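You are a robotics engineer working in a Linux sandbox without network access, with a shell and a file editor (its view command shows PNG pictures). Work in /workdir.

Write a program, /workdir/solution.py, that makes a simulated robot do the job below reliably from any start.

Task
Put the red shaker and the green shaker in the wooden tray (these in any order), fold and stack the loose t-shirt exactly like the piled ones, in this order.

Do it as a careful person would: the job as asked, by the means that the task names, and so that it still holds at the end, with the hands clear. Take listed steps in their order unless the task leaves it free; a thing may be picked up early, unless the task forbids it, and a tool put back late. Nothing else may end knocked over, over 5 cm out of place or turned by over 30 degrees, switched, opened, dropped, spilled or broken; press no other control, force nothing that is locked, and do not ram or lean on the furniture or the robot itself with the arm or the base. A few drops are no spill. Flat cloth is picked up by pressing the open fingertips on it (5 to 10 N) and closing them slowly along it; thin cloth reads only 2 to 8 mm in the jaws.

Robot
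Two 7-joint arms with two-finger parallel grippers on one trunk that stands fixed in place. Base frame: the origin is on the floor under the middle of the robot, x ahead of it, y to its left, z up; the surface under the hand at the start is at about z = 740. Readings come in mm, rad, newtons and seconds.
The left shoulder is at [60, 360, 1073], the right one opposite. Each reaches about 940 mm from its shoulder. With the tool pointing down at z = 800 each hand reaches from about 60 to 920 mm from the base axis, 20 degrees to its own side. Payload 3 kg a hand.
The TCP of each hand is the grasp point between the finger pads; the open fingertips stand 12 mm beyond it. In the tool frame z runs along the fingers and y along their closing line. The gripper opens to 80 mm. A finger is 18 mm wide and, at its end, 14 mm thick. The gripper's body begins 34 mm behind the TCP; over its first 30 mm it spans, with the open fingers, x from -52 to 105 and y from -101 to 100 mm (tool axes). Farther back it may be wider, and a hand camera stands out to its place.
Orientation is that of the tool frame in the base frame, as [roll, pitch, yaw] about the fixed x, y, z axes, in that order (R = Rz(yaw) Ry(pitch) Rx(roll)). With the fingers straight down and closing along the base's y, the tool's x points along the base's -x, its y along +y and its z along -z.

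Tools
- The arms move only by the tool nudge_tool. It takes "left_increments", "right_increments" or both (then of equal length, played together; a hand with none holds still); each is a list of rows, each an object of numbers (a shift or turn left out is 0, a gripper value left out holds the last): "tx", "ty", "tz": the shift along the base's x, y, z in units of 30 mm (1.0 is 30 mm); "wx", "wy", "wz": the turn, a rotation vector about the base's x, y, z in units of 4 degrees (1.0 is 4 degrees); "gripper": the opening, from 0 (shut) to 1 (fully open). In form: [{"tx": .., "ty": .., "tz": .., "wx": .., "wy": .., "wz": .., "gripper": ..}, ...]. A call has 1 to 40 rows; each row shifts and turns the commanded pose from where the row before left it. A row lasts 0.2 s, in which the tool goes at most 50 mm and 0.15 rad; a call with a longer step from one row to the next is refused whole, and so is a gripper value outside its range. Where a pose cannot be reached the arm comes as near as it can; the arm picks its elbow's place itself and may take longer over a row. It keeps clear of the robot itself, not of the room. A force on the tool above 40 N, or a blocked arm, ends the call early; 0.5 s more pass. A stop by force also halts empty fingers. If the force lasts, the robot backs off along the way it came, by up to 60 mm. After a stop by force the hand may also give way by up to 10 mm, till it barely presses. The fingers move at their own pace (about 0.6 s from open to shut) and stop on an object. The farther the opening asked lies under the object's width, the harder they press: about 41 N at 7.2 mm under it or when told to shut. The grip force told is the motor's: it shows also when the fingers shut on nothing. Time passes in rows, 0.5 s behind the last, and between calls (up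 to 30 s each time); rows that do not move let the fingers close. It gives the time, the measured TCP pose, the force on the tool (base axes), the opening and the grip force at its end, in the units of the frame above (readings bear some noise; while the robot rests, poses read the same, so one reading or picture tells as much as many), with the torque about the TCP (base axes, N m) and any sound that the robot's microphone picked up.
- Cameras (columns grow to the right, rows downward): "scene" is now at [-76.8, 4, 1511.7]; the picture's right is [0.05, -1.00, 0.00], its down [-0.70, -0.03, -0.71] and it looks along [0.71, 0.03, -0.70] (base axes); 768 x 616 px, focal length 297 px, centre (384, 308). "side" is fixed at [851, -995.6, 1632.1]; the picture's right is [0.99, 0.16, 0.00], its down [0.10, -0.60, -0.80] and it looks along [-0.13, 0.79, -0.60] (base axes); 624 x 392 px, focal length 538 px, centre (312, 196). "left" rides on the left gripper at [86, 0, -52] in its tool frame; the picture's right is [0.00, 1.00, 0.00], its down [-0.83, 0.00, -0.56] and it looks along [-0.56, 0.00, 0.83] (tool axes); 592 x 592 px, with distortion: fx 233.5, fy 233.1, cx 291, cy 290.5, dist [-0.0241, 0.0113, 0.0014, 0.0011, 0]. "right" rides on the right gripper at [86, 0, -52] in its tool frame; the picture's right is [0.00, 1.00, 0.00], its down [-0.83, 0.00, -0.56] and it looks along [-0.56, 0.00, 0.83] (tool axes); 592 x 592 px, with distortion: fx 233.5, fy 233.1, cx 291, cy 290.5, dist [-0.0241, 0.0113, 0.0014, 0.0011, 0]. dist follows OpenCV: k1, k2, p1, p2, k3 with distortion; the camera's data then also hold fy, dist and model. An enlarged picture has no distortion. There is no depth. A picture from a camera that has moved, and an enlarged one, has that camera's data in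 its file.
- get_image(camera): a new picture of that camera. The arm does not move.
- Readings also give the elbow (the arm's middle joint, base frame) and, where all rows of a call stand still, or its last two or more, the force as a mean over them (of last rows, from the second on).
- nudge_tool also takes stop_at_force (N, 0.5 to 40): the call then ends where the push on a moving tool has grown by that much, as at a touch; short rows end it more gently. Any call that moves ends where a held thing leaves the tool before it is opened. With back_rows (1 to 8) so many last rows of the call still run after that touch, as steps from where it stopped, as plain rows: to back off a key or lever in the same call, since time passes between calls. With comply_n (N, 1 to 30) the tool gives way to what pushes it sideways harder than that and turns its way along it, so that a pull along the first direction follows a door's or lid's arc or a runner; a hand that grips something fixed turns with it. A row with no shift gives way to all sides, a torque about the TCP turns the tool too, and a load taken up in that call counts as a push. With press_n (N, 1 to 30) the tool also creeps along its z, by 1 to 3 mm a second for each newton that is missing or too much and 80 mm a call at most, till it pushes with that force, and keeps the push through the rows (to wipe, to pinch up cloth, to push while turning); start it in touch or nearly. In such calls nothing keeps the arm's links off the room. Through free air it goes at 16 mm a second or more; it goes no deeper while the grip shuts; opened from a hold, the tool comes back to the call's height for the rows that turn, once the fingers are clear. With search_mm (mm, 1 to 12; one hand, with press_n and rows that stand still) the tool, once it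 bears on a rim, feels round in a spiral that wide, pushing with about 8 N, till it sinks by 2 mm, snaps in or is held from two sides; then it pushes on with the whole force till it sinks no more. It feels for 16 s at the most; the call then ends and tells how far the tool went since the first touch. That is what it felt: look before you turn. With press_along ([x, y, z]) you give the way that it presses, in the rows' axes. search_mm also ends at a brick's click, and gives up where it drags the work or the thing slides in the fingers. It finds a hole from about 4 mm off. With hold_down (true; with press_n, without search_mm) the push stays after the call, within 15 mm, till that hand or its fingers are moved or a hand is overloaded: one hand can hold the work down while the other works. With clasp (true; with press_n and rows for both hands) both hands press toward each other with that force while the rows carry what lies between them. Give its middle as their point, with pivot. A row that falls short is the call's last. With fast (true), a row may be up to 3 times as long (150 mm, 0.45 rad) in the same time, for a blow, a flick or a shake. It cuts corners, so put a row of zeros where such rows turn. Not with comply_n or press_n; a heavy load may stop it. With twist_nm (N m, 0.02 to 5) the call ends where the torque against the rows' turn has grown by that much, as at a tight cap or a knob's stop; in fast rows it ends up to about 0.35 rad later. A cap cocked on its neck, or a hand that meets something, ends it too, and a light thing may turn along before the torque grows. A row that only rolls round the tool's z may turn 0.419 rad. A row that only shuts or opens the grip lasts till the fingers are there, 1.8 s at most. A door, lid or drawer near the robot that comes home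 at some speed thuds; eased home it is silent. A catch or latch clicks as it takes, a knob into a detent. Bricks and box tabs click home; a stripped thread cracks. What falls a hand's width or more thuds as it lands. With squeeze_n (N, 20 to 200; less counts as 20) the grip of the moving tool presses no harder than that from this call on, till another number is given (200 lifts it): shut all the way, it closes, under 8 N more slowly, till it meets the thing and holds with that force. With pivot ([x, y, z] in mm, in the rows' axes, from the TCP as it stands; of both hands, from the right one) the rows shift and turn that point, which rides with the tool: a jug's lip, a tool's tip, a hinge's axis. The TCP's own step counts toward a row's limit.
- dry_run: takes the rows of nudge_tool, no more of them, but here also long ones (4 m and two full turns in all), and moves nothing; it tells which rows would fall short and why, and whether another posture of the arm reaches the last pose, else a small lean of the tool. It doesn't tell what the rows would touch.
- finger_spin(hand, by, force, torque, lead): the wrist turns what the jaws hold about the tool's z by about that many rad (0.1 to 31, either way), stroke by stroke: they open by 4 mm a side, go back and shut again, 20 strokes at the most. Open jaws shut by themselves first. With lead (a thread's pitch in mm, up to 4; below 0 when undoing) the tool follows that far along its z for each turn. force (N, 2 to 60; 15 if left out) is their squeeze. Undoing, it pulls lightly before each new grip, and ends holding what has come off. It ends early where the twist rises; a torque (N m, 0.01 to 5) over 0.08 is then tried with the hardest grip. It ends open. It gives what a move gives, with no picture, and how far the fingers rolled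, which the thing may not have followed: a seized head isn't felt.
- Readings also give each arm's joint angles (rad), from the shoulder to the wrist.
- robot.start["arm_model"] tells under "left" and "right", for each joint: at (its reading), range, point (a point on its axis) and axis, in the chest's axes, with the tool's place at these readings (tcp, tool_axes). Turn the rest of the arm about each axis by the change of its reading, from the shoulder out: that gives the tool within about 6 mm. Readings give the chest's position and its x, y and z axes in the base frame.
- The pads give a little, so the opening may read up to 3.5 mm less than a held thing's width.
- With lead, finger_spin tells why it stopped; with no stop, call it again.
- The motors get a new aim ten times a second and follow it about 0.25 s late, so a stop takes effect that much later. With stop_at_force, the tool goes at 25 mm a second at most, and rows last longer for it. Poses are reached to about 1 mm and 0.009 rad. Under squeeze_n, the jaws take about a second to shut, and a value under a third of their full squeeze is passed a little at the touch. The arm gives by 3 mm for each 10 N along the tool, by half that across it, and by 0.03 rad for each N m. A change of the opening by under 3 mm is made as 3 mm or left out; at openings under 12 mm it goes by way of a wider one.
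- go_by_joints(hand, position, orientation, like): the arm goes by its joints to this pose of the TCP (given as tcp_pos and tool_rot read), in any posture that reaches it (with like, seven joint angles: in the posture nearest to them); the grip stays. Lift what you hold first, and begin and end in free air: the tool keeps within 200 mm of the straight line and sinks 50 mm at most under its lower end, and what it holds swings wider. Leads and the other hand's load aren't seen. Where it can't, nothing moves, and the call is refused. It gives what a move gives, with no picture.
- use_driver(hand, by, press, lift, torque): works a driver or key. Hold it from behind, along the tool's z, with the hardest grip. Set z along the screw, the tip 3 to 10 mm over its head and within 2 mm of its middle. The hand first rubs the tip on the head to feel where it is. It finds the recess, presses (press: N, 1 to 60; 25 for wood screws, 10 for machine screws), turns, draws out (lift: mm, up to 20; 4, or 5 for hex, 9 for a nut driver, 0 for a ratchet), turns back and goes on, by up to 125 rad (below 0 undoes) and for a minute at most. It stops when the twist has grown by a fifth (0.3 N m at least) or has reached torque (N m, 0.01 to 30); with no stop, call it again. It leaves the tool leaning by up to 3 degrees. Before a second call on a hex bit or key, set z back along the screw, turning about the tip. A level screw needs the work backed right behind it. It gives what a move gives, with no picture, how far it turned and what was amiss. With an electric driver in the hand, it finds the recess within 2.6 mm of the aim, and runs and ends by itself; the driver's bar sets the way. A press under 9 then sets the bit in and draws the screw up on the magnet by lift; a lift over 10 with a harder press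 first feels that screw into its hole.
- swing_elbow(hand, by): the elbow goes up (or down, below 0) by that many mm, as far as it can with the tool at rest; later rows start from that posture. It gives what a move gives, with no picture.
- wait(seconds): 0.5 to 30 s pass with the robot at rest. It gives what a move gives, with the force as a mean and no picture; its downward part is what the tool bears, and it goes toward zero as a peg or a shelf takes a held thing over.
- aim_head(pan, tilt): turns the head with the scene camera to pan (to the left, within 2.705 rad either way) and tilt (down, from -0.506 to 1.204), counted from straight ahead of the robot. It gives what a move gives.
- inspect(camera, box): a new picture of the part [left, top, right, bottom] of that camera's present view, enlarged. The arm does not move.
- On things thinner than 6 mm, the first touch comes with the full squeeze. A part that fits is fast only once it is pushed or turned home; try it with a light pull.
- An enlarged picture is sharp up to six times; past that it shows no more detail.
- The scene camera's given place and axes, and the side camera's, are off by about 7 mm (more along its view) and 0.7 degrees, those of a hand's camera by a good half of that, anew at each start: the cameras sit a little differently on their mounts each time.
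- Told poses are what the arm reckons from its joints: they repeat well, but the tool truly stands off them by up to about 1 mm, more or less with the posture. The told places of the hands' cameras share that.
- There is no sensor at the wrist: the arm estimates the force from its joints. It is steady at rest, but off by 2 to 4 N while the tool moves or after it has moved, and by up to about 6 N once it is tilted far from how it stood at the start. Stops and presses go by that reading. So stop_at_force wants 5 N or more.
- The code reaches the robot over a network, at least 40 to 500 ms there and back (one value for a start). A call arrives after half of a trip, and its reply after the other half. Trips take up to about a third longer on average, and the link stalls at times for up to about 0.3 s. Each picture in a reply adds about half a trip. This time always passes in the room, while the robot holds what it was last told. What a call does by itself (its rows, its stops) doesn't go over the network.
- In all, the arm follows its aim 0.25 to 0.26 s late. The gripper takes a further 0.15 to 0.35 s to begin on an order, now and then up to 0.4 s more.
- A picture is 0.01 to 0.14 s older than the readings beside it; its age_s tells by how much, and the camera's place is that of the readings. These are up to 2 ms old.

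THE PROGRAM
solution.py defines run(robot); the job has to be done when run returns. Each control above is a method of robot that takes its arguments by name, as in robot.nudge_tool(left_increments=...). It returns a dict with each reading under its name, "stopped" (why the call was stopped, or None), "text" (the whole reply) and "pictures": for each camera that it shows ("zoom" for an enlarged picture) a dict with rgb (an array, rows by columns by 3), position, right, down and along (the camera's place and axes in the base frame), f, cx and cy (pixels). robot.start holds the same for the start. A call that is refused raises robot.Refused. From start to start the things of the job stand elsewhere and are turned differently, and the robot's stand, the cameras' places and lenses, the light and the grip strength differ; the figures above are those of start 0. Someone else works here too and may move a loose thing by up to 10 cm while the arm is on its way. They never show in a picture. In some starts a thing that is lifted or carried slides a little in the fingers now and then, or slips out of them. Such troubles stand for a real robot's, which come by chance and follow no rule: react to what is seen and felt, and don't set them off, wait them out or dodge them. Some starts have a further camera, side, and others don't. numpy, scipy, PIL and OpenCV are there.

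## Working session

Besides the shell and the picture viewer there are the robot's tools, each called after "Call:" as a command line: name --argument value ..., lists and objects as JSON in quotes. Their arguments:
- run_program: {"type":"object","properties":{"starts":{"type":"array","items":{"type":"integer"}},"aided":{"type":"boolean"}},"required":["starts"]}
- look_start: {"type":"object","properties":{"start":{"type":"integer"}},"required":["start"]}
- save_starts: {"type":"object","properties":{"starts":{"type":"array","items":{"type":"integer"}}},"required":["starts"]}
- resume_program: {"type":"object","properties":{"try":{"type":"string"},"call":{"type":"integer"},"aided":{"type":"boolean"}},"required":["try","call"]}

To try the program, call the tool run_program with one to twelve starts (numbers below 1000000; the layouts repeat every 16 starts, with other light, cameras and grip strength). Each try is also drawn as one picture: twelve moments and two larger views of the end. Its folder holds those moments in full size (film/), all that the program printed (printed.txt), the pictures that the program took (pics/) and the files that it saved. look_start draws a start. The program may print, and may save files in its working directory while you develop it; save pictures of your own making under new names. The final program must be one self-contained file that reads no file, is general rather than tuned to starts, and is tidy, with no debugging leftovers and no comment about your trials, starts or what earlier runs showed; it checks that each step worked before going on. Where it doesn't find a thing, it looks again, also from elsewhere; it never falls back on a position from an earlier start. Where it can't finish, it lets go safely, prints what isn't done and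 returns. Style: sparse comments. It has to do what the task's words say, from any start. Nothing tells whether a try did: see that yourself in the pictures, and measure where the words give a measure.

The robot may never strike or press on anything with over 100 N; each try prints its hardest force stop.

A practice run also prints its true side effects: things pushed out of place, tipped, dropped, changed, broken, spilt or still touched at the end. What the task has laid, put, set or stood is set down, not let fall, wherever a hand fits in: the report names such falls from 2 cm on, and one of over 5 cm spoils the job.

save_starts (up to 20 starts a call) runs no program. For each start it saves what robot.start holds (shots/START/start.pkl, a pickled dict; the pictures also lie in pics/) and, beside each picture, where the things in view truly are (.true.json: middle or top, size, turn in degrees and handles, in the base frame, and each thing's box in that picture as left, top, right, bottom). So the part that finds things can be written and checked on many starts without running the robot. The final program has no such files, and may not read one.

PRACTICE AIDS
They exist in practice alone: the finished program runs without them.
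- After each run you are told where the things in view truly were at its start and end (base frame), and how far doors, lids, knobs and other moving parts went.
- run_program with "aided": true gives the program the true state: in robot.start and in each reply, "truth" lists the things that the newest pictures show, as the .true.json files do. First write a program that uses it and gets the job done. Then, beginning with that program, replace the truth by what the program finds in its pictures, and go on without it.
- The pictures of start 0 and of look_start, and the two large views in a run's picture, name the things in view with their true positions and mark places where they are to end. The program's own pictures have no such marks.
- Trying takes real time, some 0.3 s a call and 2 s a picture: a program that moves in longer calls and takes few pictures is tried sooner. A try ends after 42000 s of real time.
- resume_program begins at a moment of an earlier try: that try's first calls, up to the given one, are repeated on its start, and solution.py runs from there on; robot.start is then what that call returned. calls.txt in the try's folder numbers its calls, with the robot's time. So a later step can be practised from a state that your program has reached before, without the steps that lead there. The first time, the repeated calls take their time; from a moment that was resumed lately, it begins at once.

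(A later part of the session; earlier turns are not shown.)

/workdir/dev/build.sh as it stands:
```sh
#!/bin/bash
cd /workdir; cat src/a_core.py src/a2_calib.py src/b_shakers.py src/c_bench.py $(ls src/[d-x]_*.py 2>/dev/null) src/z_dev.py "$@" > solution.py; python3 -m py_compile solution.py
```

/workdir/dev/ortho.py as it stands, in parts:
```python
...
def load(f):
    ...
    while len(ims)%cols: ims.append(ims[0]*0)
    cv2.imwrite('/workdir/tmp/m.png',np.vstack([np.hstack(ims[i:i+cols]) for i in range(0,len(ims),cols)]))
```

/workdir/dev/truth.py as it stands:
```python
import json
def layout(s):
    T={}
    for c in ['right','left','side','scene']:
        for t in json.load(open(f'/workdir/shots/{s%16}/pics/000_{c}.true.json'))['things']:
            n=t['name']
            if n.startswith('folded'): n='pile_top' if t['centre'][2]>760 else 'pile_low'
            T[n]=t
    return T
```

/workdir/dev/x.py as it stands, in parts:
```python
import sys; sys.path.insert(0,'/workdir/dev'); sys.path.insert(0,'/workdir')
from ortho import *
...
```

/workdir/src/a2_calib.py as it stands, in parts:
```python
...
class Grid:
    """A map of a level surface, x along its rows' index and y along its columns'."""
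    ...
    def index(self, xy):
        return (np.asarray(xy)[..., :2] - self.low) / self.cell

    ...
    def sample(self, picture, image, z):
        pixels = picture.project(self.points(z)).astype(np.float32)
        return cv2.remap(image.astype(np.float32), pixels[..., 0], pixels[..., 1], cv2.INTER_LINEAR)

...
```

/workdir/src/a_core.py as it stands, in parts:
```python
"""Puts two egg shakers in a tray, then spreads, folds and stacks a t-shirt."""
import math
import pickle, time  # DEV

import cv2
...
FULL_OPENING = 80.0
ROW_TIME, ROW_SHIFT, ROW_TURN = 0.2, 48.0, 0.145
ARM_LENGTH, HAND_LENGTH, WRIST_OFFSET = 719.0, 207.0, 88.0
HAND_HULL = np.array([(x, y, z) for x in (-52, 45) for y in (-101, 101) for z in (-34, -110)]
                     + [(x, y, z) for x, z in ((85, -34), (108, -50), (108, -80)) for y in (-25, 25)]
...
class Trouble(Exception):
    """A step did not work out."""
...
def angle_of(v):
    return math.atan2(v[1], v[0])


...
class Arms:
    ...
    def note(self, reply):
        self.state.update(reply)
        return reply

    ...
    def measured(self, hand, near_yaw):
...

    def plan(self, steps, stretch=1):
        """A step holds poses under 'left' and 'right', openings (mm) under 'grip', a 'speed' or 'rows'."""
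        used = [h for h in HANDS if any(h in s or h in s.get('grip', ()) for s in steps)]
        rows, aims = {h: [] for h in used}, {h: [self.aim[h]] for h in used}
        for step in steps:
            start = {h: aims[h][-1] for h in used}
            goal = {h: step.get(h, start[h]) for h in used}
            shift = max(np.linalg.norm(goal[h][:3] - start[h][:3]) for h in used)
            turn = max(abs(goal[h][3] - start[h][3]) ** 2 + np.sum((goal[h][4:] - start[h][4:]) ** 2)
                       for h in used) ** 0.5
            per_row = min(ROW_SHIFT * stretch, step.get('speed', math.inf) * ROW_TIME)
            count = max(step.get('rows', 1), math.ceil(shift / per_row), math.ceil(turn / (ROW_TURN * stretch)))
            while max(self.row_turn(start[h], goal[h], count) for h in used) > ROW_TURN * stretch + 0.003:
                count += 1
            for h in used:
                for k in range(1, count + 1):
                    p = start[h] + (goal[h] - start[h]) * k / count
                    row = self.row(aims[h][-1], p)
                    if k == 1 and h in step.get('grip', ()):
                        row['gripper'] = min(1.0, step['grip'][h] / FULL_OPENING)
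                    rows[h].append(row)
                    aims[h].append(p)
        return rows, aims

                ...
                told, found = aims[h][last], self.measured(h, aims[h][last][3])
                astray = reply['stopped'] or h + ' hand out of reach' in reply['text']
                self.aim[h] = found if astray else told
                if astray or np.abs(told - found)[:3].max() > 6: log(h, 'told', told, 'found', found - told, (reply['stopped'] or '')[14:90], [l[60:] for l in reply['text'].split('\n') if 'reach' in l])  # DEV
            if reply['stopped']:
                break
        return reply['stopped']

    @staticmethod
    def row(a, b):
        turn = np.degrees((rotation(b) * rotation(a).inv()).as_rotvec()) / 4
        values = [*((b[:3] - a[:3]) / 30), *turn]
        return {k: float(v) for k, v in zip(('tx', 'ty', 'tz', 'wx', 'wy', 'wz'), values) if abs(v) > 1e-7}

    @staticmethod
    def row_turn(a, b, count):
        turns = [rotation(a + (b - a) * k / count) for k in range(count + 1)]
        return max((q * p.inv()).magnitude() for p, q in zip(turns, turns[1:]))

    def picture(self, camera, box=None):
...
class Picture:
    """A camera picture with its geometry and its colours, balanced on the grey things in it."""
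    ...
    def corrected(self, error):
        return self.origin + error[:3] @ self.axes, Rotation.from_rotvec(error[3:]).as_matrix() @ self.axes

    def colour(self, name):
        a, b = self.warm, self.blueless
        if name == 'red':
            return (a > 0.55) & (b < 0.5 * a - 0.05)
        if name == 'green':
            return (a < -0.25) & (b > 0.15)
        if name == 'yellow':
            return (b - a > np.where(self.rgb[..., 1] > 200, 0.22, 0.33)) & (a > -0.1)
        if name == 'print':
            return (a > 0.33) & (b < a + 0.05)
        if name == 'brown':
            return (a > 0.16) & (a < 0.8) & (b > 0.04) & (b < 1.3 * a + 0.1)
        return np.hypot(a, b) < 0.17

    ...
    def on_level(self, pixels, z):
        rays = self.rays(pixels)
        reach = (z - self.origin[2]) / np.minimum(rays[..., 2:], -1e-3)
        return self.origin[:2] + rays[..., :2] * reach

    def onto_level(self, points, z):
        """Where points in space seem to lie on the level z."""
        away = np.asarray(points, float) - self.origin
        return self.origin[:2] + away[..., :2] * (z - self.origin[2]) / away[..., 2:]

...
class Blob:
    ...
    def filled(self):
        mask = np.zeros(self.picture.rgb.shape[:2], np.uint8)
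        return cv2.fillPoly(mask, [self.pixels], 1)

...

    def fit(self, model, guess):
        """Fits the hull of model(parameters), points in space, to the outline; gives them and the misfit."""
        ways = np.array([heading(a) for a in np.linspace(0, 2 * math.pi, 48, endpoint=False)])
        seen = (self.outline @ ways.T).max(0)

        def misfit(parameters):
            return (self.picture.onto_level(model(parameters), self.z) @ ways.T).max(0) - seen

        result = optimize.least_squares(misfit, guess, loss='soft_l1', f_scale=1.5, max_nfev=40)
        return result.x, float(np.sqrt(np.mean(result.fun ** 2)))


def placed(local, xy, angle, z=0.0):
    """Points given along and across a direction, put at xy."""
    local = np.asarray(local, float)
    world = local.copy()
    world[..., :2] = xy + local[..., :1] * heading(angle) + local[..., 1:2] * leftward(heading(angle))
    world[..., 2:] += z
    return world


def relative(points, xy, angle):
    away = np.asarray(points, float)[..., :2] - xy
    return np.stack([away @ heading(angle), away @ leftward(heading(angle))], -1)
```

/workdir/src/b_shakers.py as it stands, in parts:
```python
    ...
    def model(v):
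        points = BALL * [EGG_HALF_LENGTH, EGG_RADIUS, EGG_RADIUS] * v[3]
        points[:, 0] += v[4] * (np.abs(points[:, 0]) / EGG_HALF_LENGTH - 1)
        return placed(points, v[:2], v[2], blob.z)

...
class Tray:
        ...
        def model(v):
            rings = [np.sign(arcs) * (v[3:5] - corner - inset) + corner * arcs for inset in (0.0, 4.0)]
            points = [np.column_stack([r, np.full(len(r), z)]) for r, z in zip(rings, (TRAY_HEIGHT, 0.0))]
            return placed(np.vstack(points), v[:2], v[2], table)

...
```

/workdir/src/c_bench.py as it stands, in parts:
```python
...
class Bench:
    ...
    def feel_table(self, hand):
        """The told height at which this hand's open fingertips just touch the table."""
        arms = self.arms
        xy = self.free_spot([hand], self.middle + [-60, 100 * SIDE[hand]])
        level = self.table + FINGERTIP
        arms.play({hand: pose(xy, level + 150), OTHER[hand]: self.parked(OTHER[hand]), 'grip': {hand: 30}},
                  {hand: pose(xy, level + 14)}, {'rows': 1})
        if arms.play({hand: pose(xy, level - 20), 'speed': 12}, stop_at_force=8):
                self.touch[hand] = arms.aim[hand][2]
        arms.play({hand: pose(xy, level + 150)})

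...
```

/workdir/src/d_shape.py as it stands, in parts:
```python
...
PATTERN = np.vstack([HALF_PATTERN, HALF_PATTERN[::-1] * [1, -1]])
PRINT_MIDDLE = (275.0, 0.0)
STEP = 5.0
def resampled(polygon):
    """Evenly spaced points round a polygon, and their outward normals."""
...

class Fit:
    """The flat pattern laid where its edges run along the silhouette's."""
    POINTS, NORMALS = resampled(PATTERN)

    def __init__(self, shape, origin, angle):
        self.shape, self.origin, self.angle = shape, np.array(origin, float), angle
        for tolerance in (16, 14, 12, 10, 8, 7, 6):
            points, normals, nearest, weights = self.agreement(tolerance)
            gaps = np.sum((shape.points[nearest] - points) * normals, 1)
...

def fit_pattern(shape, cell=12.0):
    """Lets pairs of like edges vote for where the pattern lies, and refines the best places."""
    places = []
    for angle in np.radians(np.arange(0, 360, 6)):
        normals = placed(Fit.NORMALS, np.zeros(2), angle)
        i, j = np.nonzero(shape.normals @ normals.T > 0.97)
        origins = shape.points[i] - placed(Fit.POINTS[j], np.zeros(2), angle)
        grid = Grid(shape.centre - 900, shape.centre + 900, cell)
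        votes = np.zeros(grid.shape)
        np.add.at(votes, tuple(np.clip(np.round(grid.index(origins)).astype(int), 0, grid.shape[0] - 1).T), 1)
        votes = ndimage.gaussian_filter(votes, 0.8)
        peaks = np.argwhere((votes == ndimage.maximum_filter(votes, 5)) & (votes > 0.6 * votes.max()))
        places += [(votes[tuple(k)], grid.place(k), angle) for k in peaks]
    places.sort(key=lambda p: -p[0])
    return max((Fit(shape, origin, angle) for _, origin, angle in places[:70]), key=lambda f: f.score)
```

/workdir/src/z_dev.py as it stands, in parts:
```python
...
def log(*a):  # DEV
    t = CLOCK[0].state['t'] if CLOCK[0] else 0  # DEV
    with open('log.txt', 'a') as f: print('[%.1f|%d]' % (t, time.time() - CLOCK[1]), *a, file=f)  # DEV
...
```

```bash
cd /workdir; cat runs/008_start12/log.txt | cut -c1-900 | head -12; cat runs/008_start0/log.txt runs/008_start1/log.txt | cut -c1-150; grep -h 'reach' runs/00[4-7]*/log.txt | cut -c1-420 | head -4
```

```text
[2.5|8] real | every row is in reach
[10.5|29] left told [635.   -60.   882.    -3.14  -0.1    0.  ] found [-2.8   6.7  72.7   0.04  0.    0.  ]  ['w 22 (row 22: the arm would meet the other arm; short by 8.0 mm and 0.035 rad)', 'ow 22 (row 22: the arm would meet the other arm; short by 10.0 mm and 0.0 rad)']
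[10.5|29] right told [500.  -60.  882.    0.    0.2   0. ] found [ -4.1  -10.6   73.    -0.    -0.01   0.01]  ['w 22 (row 22: the arm would meet the other arm; short by 8.0 mm and 0.035 rad)', 'ow 22 (row 22: the arm would meet the other arm; short by 10.0 mm and 0.0 rad)']
[10.5|29] None l [632. -53. 955.] o80.0 f0.0 F[-0.5 -0.6  0.1] r [496. -71. 955.] o80.0 f0.0 F[ 0.3 -0.9  1.4] [346.1, 310.9, 1223.0] [139.9, -312.0, 1386.2] 6.2] | right hand out of reach, approached as far as the arm can: row 22 (row 22: the arm would meet the other arm; short by 10.0 mm and 0.0 rad) | left joints allow a turn about the tool's z of: [1.571, 0.0] | right joints allow a turn about the tool's z of: [1.222, -4.363] | chest position: [-0.1, 0.2, 1072.9] | chest axes: [[1.0, 0.0, 0.0], [0.0, 1.0, 0.0], [0.0, 0.0, 1.0]] | head pan, tilt: [0.133, 0.773]
[10.5|32] p01 scene {'top_z': 813, 'own_corners': [[727, 162, 741], [718, 228, 741], [711, 270, 745], [746, 82, 741]], 'lies_open': 0.24, 'neck': [757, 281, 741]}
[10.5|34] p02 side {'top_z': 813, 'own_corners': [[727, 162, 741], [718, 228, 741], [711, 270, 745], [746, 82, 741]], 'lies_open': 0.24, 'neck': [757, 281, 741]}
[17.2|49] left told [635.   190.   902.    -3.14  -0.1    0.  ] found [  0.6  -25.2   40.2   -0.    -0.    -0.01]  ['ow 8 (row 8: the arm would meet the other arm; short by 47.0 mm and 0.0 rad)']
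[17.2|49] right told [500.  190.  902.    0.    0.2   0. ] found [  0.4 -50.9  80.6  -0.    0.   -0. ]  ['ow 8 (row 8: the arm would meet the other arm; short by 47.0 mm and 0.0 rad)']
[17.2|49] None l [636. 165. 942.] o80.0 f0.0 F[ 1.  -0.4  0.4] r [500. 139. 983.] o80.0 f0.1 F[-0.4  0.3  0.4] 29.0] | right hand out of reach, approached as far as the arm can: row 8 (row 8: the arm would meet the other arm; short by 47.0 mm and 0.0 rad) | left joints allow a turn about the tool's z of: [1.396, -0.349] | right joints allow a turn about the tool's z of: [0.0, -0.873] | chest position: [-0.1, 0.3, 1072.9] | chest axes: [[1.0, 0.0, 0.0], [0.0, 1.0, 0.0], [0.0, 0.0, 1.0]] | head pan, tilt: [0.133, 0.773]
[17.2|51] p03 side {'top_z': 813, 'own_corners': [[727, 162, 741], [718, 228, 741], [711, 270, 745], [746, 82, 741]], 'lies_open': 0.24, 'neck': [757, 281, 741]}
[23.8|66] left told [ 330.  600. 1120.   -0.    0.    0.] found [ -0.5 -25.2  39.2  -0.   -0.   -0. ]  []
[23.8|67] real | every row is in reach
[2.4|8] Lfar y-100 v0.00 | every row is in reach
[2.4|9] Lfar y-100 v0.20 | every row is in reach
[2.4|10] Lfar y-100 v0.35 | every row is in reach
[2.4|15] Lfar y50 v0.00 | left hand would fall short: row 8 (row 8: the arm would meet the other arm; short by 19.0 mm and 0.087 rad; another posture 
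[2.4|17] Lfar y50 v0.20 | every row is in reach
[2.4|17] Lfar y50 v0.35 | every row is in reach
[2.4|20] Lfar y200 v0.00 | every row is in reach
[2.4|22] Lfar y200 v0.20 | every row is in reach
[2.4|23] Lfar y200 v0.35 | every row is in reach
[2.4|27] Lfar y350 v0.00 | left hand would fall short: row 8 (row 8: the arm would meet the other arm; short by 27.0 mm and 0.209 rad; another posture
[2.4|31] Lfar y350 v0.20 | left hand would fall short: row 9 (row 9: the arm would meet the other arm; short by 60.0 mm and 0.0 rad; another posture o
[2.4|32] Lfar y350 v0.35 | every row is in reach
[3.6|9] Lfar y-100 lean y 0.15 | every row is in reach
[3.6|10] Lfar y-100 lean y 0.30 | every row is in reach
[3.6|12] Lfar y50 lean y 0.15 | every row is in reach
[3.6|14] Lfar y50 lean y 0.30 | every row is in reach
[3.6|15] Lfar y200 lean y 0.15 | every row is in reach
[3.6|16] Lfar y200 lean y 0.30 | every row is in reach
[3.6|20] Lfar y350 lean y 0.15 | right hand would fall short: row 8 (row 8: the arm would meet the other arm; short by 11.0 mm and 0.0 rad; another po
[3.6|21] Lfar y350 lean y 0.30 | every row is in reach
[88.2|344] right told [ 772.34 -143.54  867.93    3.59    0.39    0.19] found [-1.34  4.64  4.07 -0.06 -0.01 -0.03] None ['right hand out of reach, approached as far as the arm can: row 17 (row 17: joint 3, 7 at its end (1 is at the shoulder); short by 6.0 mm and 0.052 rad)']
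[92.7|270] right told [ 818.69 -253.34  874.97    3.56    0.56    0.25] found [-48.19  55.54  -3.17  -0.34  -0.11  -0.06] None ['right hand out of reach, approached as far as the arm can: row 11 (row 11: joint 3, 7 at its end (1 is at the shoulder); short by 15.0 mm and 0.07 rad)']
[94.5|279] right told [ 930.82 -241.25  821.97    3.7     0.52    0.32] found [-149.12   42.75   49.43   -0.44   -0.08   -0.13] None ['right hand out of reach, approached as far as the arm can: row 1 (row 1: joint 3, 7 at its end (1 is at the shoulder); short by 22.0 mm and 0.07 rad)']
[95.6|283] right told [ 930.82 -241.25  779.97    3.7     0.52    0.32] found [-139.02   40.35   86.23   -0.42   -0.08   -0.13] None ['right hand out of reach, approached as far as the arm can: row 1 (row 1: joint 3, 7 at its end (1 is at the shoulder); short by 34.0 mm and 0.087 rad)']
```

```bash
cd /workdir; python3 - <<'E'
import re
p='src/a_core.py'; s=open(p).read()
s=s.replace("import math\n","import math\nimport re\n")
a=s.index("    def plan(self, steps, stretch=1):"); b=s.index("    @staticmethod\n    def row(a, b):")
s=s[:a]+'''    def plan(self, steps):
        """Cuts steps into steps of one row. A step holds poses under 'left' and 'right',
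        openings (mm) under 'grip', and a 'speed' or a number of 'rows'."""
        now = {h: self.aim[h] for h in HANDS if any(h in s or h in s.get('grip', ()) for s in steps)}
        path = []
        for step in steps:
            goal = {h: step.get(h, p) for h, p in now.items()}
            shift = max(np.linalg.norm(goal[h][:3] - p[:3]) for h, p in now.items())
            per_row = min(ROW_SHIFT, step.get('speed', math.inf) * ROW_TIME)
            count = max(step.get('rows', 1), math.ceil(shift / per_row - 1e-6))
            count = max(count, math.ceil(max(np.abs(goal[h] - p)[3:].max() for h, p in now.items()) / ROW_TURN - 1e-6))
            while max(self.row_turn(p, goal[h], count) for h, p in now.items()) > ROW_TURN + 0.003:
                count += 1
            for k in range(1, count + 1):
                path.append({h: p + (goal[h] - p) * k / count for h, p in now.items()})
            path[-count]['grip'] = step.get('grip', {})
            now = goal
        return path

    def rows(self, path):
        rows = {}
        for hand in (h for h in HANDS if h in path[0]):
            poses = [self.aim[hand]] + [step[hand] for step in path]
            rows[hand + '_increments'] = [self.row(a, b) for a, b in zip(poses, poses[1:])]
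            for row, step in zip(rows[hand + '_increments'], path):
                if hand in step.get('grip', ()):
                    row['gripper'] = min(1.0, step['grip'][hand] / FULL_OPENING)
        return rows

    def feasible(self, *steps):
        try:
            text = self.robot.dry_run(**self.rows(self.plan(steps)[:40]))['text']
        except self.robot.Refused:
            return False
        log('dry', text[:300])  # DEV
        return 'short by' not in text

    def arrived(self, hand, p, within=5.0):
        found = self.measured(hand, p[3])
        return np.linalg.norm(found[:3] - p[:3]) < within and np.abs(found[3:] - p[3:]).max() < within / 50

    def play(self, *steps, **options):
        """Gives the reason if the robot stopped on the way. Past a row that falls short, it goes on."""
        path = self.plan(steps)
        while path:
            part, path = path[:40], path[40:]
            reply = self.note(self.robot.nudge_tool(**self.rows(part), **options))
            short = re.search(r'as far as the arm can: rows? (\\d+)', reply['text'])
            done = min(int(short.group(1)), len(part)) if short else len(part)
            for hand in (h for h in HANDS if h in part[0]):
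                told = part[done - 1][hand]
                if short or reply['stopped'] or np.abs(told - self.measured(hand, told[3]))[:3].max() > 6: log(hand, 'told', told, 'off', self.measured(hand, told[3]) - told, (reply['stopped'] or '')[:110], [l[60:] for l in reply['text'].split('\\n') if 'reach' in l and hand in l[:6]])  # DEV
                if short or reply['stopped'] or 'press_n' in options:
                    self.aim[hand] = self.measured(hand, told[3])
                else:
                    self.aim[hand] = told
            if reply['stopped']:
                return reply['stopped']
            if short:
                path = part[done:] + path
                if len(path) > 1 and not path[0].get('grip'):
                    del path[0]
                path = self.onward(path)
        return None

    def onward(self, path):
        """The rest of a path from where the arms are; what leads back to it counts as one step."""
        return self.plan(path[:1])[-1:] + path[1:] if path and len(self.plan(path[:1])) == 1 else path

'''+s[b:]
open(p,'w').write(s)
E
```

```text
(no output)
```

```bash
cd /workdir; python3 - <<'E'
p='src/a_core.py'; s=open(p).read()
a=s.index("    def play(self, *steps, **options):"); b=s.index("    @staticmethod\n    def row(a, b):")
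s=s[:a]+'''    def play(self, *steps, **options):
        """Gives the reason if the robot stopped on the way. Past a row that falls short, it goes on."""
        path = self.plan(steps)
        while path:
            lead = self.plan(path[:1])
            part = (lead + path[1:])[:40]
            reply = self.note(self.robot.nudge_tool(**self.rows(part), **options))
            short = re.search(r'as far as the arm can: rows? (\\d+)', reply['text'])
            done = min(int(short.group(1)), len(part)) if short else len(part)
            for hand in (h for h in HANDS if h in part[0]):
                told = part[done - 1][hand]
                if short or reply['stopped'] or np.abs(told - self.measured(hand, told[3]))[:3].max() > 6: log(hand, 'told', told, 'off', self.measured(hand, told[3]) - told, (reply['stopped'] or '')[:110], [l[60:] for l in reply['text'].split('\\n') if 'reach' in l and hand in l[:6]])  # DEV
                astray = short or reply['stopped'] or 'press_n' in options
                self.aim[hand] = self.measured(hand, told[3]) if astray else told
            if reply['stopped']:
                return reply['stopped']
            path = path[max(1, done - len(lead) + 1):]
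        return None

'''+s[b:]
s=s.replace('''            return (b - a > np.where(self.rgb[..., 1] > 200, 0.22, 0.33)) & (a > -0.1)
''','''            glare = np.interp(self.rgb[..., 1], [190, 215, 238, 250], [0.33, 0.22, 0.2, 0.09])
            return (b - a > glare) & (a > -0.1) & (self.rgb[..., 2] < 228)
''')
a=s.index("    def fit(self, model, guess):"); b=s.index("def placed(")
s=s[:a]+'''    def misfit(self, points):
        """By how much the hull of points in space seems to stand out from the outline, all round."""
        return (self.picture.onto_level(points, self.z) @ COMPASS.T).max(0) - (self.outline @ COMPASS.T).max(0)

    def fit(self, model, guess):
        """Fits the hull of model(parameters) to the outline; gives them and the misfit."""
        result = optimize.least_squares(lambda v: self.misfit(model(v)), guess, loss='soft_l1', f_scale=1.5,
                                        max_nfev=40)
        return result.x, float(np.sqrt(np.mean(result.fun ** 2)))


'''+s[b:]
s=s.replace('''HAND_HULL = np.array([(x, y, z) for x in (-52, 45) for y in (-101, 101) for z in (-34, -110)]''','''COMPASS = np.array([(math.cos(a), math.sin(a)) for a in np.linspace(0, 2 * math.pi, 48, endpoint=False)])
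HAND_HULL = np.array([(x, y, z) for x in (-52, 45) for y in (-101, -50, 0, 50, 101) for z in (-34, -110)]''')
open(p,'w').write(s)
p='src/c_bench.py'; s=open(p).read()
s=s.replace("                self.touch[hand] = arms.aim[hand][2]","            self.touch[hand] = arms.aim[hand][2]")
open(p,'w').write(s)
E
dev/build.sh
cat > dev/t_pile.py <<'E'
import sys,glob; sys.path.insert(0,'/workdir/dev'); sys.path.insert(0,'/workdir')
from ortho import *
from truth import layout
import re
for d in sorted(glob.glob('runs/00[67]_start*')):
    s=int(d.split('start')[1]); T=layout(s); top,low=T['pile_top'],T['pile_low']
    fs=sorted(glob.glob(d+'/p*.pkl'))
    raw=[pickle.load(open(f,'rb')) for f in fs]
    mounts={r[2]:r[3] for r in raw if r[3] is not None}
    print(s,'top',top['centre'],top['yaw']+90,'low',np.subtract(low['centre'],top['centre']),low['yaw']+90)
    rays=[]
    for f,r in list(zip(fs,raw))[2:12]:
        p=S.Picture(r[0])
        if r[2] in mounts: p.origin,p.axes=p.corrected(mounts[r[2]])
        c=np.array(top['centre'][:2]); ang=np.radians(top['yaw']+90)
        g=S.Grid(c-150,c+150,1.5)
        red=g.sample(p,p.colour('red'),782)>0.5
        if red.sum()>300 and r[2]!='left':
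            loc=S.relative(g.xy[red],c,ang)
            print('   ',f[-7:-4],r[2],'area %.0f'%(red.sum()*2.25),loc.mean(0),np.percentile(loc,[2,98],axis=0).T.ravel())
E
python3 dev/t_pile.py | head -50
```

```text
12 top [604.0, -262.0, 771.0] 1.0 low [ 10.   4. -21.] -1.0
    p03 scene area 1260 [-68.     2.69] [-83.98 -53.62 -30.34  34.33]
    p05 right area 1294 [-64.02   0.86] [-79.4  -49.82 -31.78  31.29]
    p07 right area 1213 [-63.05   0.07] [-77.92 -49.17 -32.28  31.02]
    p09 right area 1328 [-59.94  -1.03] [-74.94 -45.51 -33.4   30.04]
    p11 right area 1292 [-55.72  -0.36] [-70.42 -41.87 -32.09  30.95]
    p12 scene area 1222 [-67.62   2.75] [-83.81 -53.54 -30.22  34.23]
15 top [451.0, -403.0, 771.0] 6.0 low [ 12.   9. -21.] 3.0
    p03 scene area 1228 [-64.58   6.43] [-80.09 -50.48 -25.38  37.24]
    p05 right area 1300 [-61.91   2.5 ] [-77.06 -47.78 -29.76  33.39]
    p07 right area 1188 [-60.51   1.57] [-75.41 -47.15 -30.04  32.17]
    p09 right area 1310 [-57.9    0.04] [-72.66 -43.81 -32.26  31.43]
    p11 right area 1235 [-53.33   0.32] [-67.84 -40.04 -31.34  31.01]
    p12 scene area 1253 [-64.69   6.14] [-80.39 -50.58 -25.6   37.19]
2 top [600.0, -149.0, 771.0] 0.0 low [ 10.   2. -21.] -3.0
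    p03 scene area 1206 [-65.49   3.55] [-81.   -52.05 -30.    34.5 ]
    p05 right area 1150 [-62.59   1.74] [-77.7 -49.5 -30.   32.7]
    p07 right area 1053 [-61.07   1.07] [-76.5 -48.  -31.5  31.5]
    p09 right area 1235 [-58.23   1.91] [-73.5 -43.5 -33.   31.5]
    p11 right area 1202 [-54.39   1.07] [-69.  -40.5 -31.5  31.5]
    p12 scene area 1253 [-65.23   3.74] [-81.   -51.   -29.82  35.82]
20 top [506.0, -555.0, 771.0] 1.0 low [ 10.   4. -21.] -2.0
    p04 scene area 1276 [-76.98   9.99] [-92.77 -63.13 -21.07  40.48]
6 top [599.0, -158.0, 771.0] 5.0 low [ 12.   7. -21.] 2.0
    p03 scene area 1431 [-67.09   3.27] [-83.18 -52.73 -29.63  35.1 ]
    p05 right area 1420 [-62.66   0.02] [-77.93 -48.1  -32.67  31.73]
    p07 right area 1386 [-61.58  -1.31] [-76.65 -47.45 -33.84  30.14]
    p09 right area 1480 [-58.67  -2.03] [-73.42 -44.51 -34.84  29.64]
    p11 right area 1485 [-54.41  -1.94] [-68.99 -40.17 -34.25  29.77]
    p12 scene area 1447 [-67.16   3.32] [-83.17 -52.62 -29.87  35.21]
9 top [595.0, -228.0, 771.0] 5.0 low [ 12.   7. -21.] 2.0
    p03 scene area 1238 [-67.03   3.33] [-83.23 -52.64 -29.46  34.93]
    p05 right area 1190 [-63.     0.19] [-77.74 -49.22 -31.92  31.08]
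    p07 right area 1118 [-63.02  -0.54] [-77.78 -49.23 -32.72  30.46]
    p09 right area 1206 [-59.58  -0.81] [-74.81 -45.77 -34.32  29.96]
    p11 right area 1192 [-55.56  -1.45] [-70.03 -41.99 -33.2   29.06]
    p12 scene area 1242 [-66.83   3.5 ] [-82.58 -52.51 -29.45  34.93]
0 top [599.0, -230.0, 771.0] -4.0 low [ 10.  -1. -21.] -7.0
    p03 scene area 1190 [-66.56   3.1 ] [-82.24 -52.53 -29.43  35.32]
    p05 right area 1240 [-61.92   0.24] [-77.05 -47.96 -32.51  31.1 ]
    p07 right area 1181 [-60.04  -1.64] [-74.77 -46.44 -33.4   29.21]
    p09 right area 1294 [-57.37  -2.4 ] [-72.39 -43.13 -34.48  29.  ]
    p11 right area 1159 [-52.82  -0.45] [-67.31 -39.1  -32.8   29.85]
    p12 scene area 1170 [-66.44   3.54] [-82.14 -52.68 -29.13  34.78]
1 top [606.0, -208.0, 771.0] -4.0 low [ 10.  -1. -21.] -6.0
    p03 scene area 1228 [-67.34   2.1 ] [-83.04 -52.96 -31.34  34.  ]
    p05 right area 1222 [-63.59  -0.73] [-78.76 -49.45 -33.47  30.35]
    p07 right area 1220 [-61.28  -1.5 ] [-76.33 -47.53 -34.13  29.07]
    p09 right area 1256 [-58.88  -2.13] [-74.15 -44.66 -34.83  29.46]
    p11 right area 1240 [-54.92  -0.95] [-69.7  -40.85 -33.24  29.81]
```

```bash
cd /workdir; python3 - <<'E'
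p='src/d_shape.py'; s=open(p).read()
s=s.replace("PRINT_MIDDLE = (275.0, 0.0)","PRINT_MIDDLE = (260.0, 0.0)")
a=s.index("class Fit:"); b=s.index("def fit_pattern(")
s=s[:a]+'''def folded_pattern(near, far=-math.inf):
    """The pattern's outline once what lies beyond these two lines is folded in."""
    points = resampled(PATTERN)[0]
    points = points[(points[:, 1] < near) & (points[:, 1] > far)]
    return points


class Fit:
    """A flat outline, laid where its edges run along the silhouette's."""

    def __init__(self, shape, origin, angle, outline=PATTERN):
        self.shape, self.origin, self.angle = shape, np.array(origin, float), angle
        self.points, self.normals = resampled(outline)
        for tolerance in (16, 14, 12, 10, 8, 7, 6):
            points, normals, gaps, weights = self.agreement(tolerance)
            middle = weights @ points / max(weights.sum(), 1e-9)
            arms = (points - middle) / 150
            slopes = np.column_stack([normals, arms[:, 0] * normals[:, 1] - arms[:, 1] * normals[:, 0]])
            move = np.linalg.solve(slopes.T * weights @ slopes + 0.5 * np.eye(3), slopes.T @ (weights * gaps))
            self.origin = placed(self.origin - middle, middle + move[:2], move[2] / 150)
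            self.angle += move[2] / 150
        self.matched = self.agreement(12)[3]
        outline = outline.astype(np.float32)
        self.beyond = np.array([-cv2.pointPolygonTest(outline, (float(a), float(b)), True)
                                for a, b in self.local(shape.points)])
        self.score = STEP * (self.matched.sum() - np.clip((self.beyond - 12) / 50, 0, 1).sum())
        if len(shape.printed):
            self.score += 150 - 2.5 * min(np.linalg.norm(shape.printed.mean(0) - self.place(PRINT_MIDDLE)), 100)

    def place(self, local):
        return placed(local, self.origin, self.angle)

    def local(self, points):
        return relative(points, self.origin, self.angle)

    def agreement(self, tolerance):
        points, normals = self.place(self.points), placed(self.normals, np.zeros(2), self.angle)
        unlike, nearest = self.shape.tree.query(np.hstack([points, 22 * normals]))
        gaps = np.sum((self.shape.points[nearest] - points) * normals, 1)
        return points, normals, gaps, np.exp(-0.5 * (unlike / (tolerance + 2)) ** 4)

    def seen(self, local, radius):
        """The share of the outline round this point that shows in the silhouette."""
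        return self.matched[np.linalg.norm(self.points - local, axis=1) < radius].mean()

    def site(self, local):
        """Where a point near the outline lies, going by the edges next to it."""
        _, normals, gaps, weights = self.agreement(16)
        weights = weights * (np.linalg.norm(self.points - local, axis=1) < 50)
        return self.place(local) + np.linalg.solve(normals.T * weights @ normals + 0.7 * np.eye(2),
                                                   normals.T @ (weights * gaps))


'''+s[b:]
s=s.replace('''    places = []
    for angle in np.radians(np.arange(0, 360, 6)):
        normals = placed(Fit.NORMALS, np.zeros(2), angle)
        i, j = np.nonzero(shape.normals @ normals.T > 0.97)
        origins = shape.points[i] - placed(Fit.POINTS[j], np.zeros(2), angle)
        grid = Grid(shape.centre - 900, shape.centre + 900, cell)
''','''    points, normals = resampled(PATTERN)
    grid = Grid(shape.centre - 900, shape.centre + 900, cell)
    places = []
    for angle in np.radians(np.arange(0, 360, 6)):
        i, j = np.nonzero(shape.normals @ placed(normals, np.zeros(2), angle).T > 0.97)
        origins = shape.points[i] - placed(points[j], np.zeros(2), angle)
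''')
s=s.rstrip('\n')+'''


class Pile:
    """The folded shirts as a box: its middle, the way that the collars point, half sizes and height."""

    def __init__(self, blobs, table):
        self.table = table
        prints = [np.argwhere(b.picture.colour('red') & (b.filled() > 0))[:, ::-1] for b in blobs]
        if min(map(len, prints)) < 10:
            raise Trouble('the print of the piled shirts was not seen')

        def marks(height):
            return np.array([b.picture.on_level(p, table + height).mean(0) for b, p in zip(blobs, prints)])

        self.height = min(np.arange(10.0, 100.0), key=lambda height: marks(height).var(0).sum())
        self.mark = marks(self.height).mean(0)
        self.centre, self.half = blobs[-1].centre, np.array([110.0, 95.0])
        self.angle = angle_of(self.centre - self.mark)
        self.locate(blobs, True)

    def corners(self, centre, angle, half):
        rim = np.sign(COMPASS + 1e-6) * (half - 14) + 14 * COMPASS
        return placed(np.vstack([np.column_stack([rim, np.full(len(rim), z)]) for z in (8, self.height - 6)]),
                      centre, angle, self.table)

    def locate(self, blobs, with_size=False):
        """Gives how badly the box fits."""
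        def misfit(v):
            corners = self.corners(v[:2], v[2], v[3:] if with_size else self.half)
            return np.concatenate([b.misfit(corners) for b in blobs])

        result = optimize.least_squares(misfit, [*blobs[-1].centre, self.angle, *self.half], loss='soft_l1', f_scale=2)
        self.centre, self.angle = result.x[:2], result.x[2]
        if with_size:
            self.half = result.x[3:]
        return float(np.sqrt(np.mean(result.fun ** 2)))
'''
open(p,'w').write(s)
E
dev/build.sh
cat > dev/t_pile.py <<'E'
import sys,glob; sys.path.insert(0,'/workdir/dev'); sys.path.insert(0,'/workdir')
from ortho import *
from truth import layout
for d in sorted(glob.glob('runs/00[67]_start*')):
    s=int(d.split('start')[1]); T=layout(s); top,low=T['pile_top'],T['pile_low']
    fs=sorted(glob.glob(d+'/p*.pkl'))
    raw=[pickle.load(open(f,'rb')) for f in fs]
    mounts={r[2]:r[3] for r in raw if r[3] is not None}
    c=np.array(top['centre'][:2]); ang=np.radians(top['yaw']+90)
    blobs=[]
    for k in (2,6):
        if k>=len(raw): break
        r=raw[k]; p=S.Picture(r[0])
        if r[2] in mounts: p.origin,p.axes=p.corrected(mounts[r[2]])
        bs=[b for b in p.blobs(p.colour('yellow')|p.colour('print'),775,100) if b.area>18000]
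        bs=[b for b in p.blobs(p.colour('yellow'),775,100) if b.area>18000]
        if bs: blobs.append(min(bs,key=lambda b:np.linalg.norm(b.centre-c)))
    if len(blobs)<2: continue
    try: P=S.Pile(blobs,740.)
    except S.Trouble as e: print(s,e); continue
    print(s,[b.whole for b in blobs],'H',P.height,'off',S.relative(P.centre,c,ang),'ang %.1f'%np.degrees(P.angle-ang),'size',P.half*2,'mark',S.relative(P.mark,c,ang),'| low',S.relative(low['centre'],c,ang),end=' ')
    m=P.locate(blobs[:1]); print('head only',S.relative(P.centre,c,ang),'%.1f %.1f'%(np.degrees(P.angle-ang),m))
E
python3 dev/t_pile.py | head -50
```

```text
12 [True, True] H 35.0 off [-3.74 -0.07] ang 0.7 size [201.17 175.57] mark [-62.09   0.17] | low [10.07  3.82] head only [-2.48  0.58] -0.0 2.2
15 [True, True] H 33.0 off [-1.34  1.58] ang -0.8 size [202.82 178.11] mark [-59.2   1.5] | low [12.88  7.7 ] head only [-0.67  1.64] -1.3 2.2
2 [True, True] H 34.0 off [-0.31  0.91] ang -1.1 size [201.38 176.86] mark [-58.85   1.62] | low [10.  2.] head only [0.42 1.11] -1.7 2.3
6 [True, True] H 33.0 off [-1.92  0.5 ] ang -1.0 size [201.74 176.86] mark [-60.03   0.45] | low [12.56  5.93] head only [-1.22  0.77] -1.2 2.2
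9 [True, True] H 35.0 off [-3.21  0.22] ang -0.8 size [198.24 176.21] mark [-61.44   0.32] | low [12.56  5.93] head only [-2.31  0.45] -1.1 2.2
0 [True, True] H 32.0 off [-0.11 -0.11] ang -0.4 size [204.82 177.69] mark [-58.6   -0.05] | low [10.05 -0.3 ] head only [0.94 1.02] -0.9 2.1
1 [True, True] H 33.0 off [-0.8   0.07] ang -0.1 size [202.63 176.71] mark [-59.51  -0.27] | low [10.05 -0.3 ] head only [-0.06  0.42] -0.6 2.1
10 [True, True] H 32.0 off [-2.58  2.14] ang 0.2 size [202.44 177.04] mark [-61.16   2.32] | low [10.07  3.82] head only [-1.5   3.42] -0.7 2.4
12 [True, True] H 35.0 off [-3.58  0.32] ang 0.6 size [200.64 176.26] mark [-62.1    0.24] | low [10.07  3.82] head only [-2.42  0.95] -0.1 2.1
7 [True, True] H 35.0 off [-1.45  1.68] ang 0.4 size [201.74 176.74] mark [-60.41   1.92] | low [10.07  3.82] head only [-0.91  2.07] -0.0 2.2
9 [True, True] H 34.0 off [-2.92  0.08] ang -0.7 size [199.54 176.72] mark [-61.15   0.35] | low [12.56  5.93] head only [-1.97  0.14] -1.0 2.0
```

```bash
cd /workdir; cat > dev/x.py <<'E'
import sys,glob; sys.path.insert(0,'/workdir/dev'); sys.path.insert(0,'/workdir')
from ortho import *
from truth import layout
d='runs/007_start9'; T=layout(9); top=T['pile_top']; c=np.array(top['centre'][:2]); ang=np.radians(top['yaw']+90)
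fs=sorted(glob.glob(d+'/p*.pkl')); raw=[pickle.load(open(f,'rb')) for f in fs]
mounts={r[2]:r[3] for r in raw if r[3] is not None}
ims=[]
for k in (2,4,6,10):
    r=raw[k]; p=S.Picture(r[0]); p.origin,p.axes=p.corrected(mounts[r[2]])
    g=S.Grid(c-170,c+170,0.75)
    im=np.dstack([g.sample(p,p.rgb[...,j],772) for j in (2,1,0)]).clip(0,255).astype(np.uint8)[::-1,::-1].copy()
    px=lambda xy:(int(round(g.shape[1]-1-g.index(xy)[1])),int(round(g.shape[0]-1-g.index(xy)[0])))
    box=S.placed(np.array([[1,1],[1,-1],[-1,-1],[-1,1]])*[114.5,94.5],c,ang)
    cv2.polylines(im,[np.array([px(q) for q in box])],True,(255,0,0),1)
    ims.append(im)
cv2.imwrite('tmp/m.png',np.hstack(ims))
E
python3 dev/x.py
```

```text
(no output)
```

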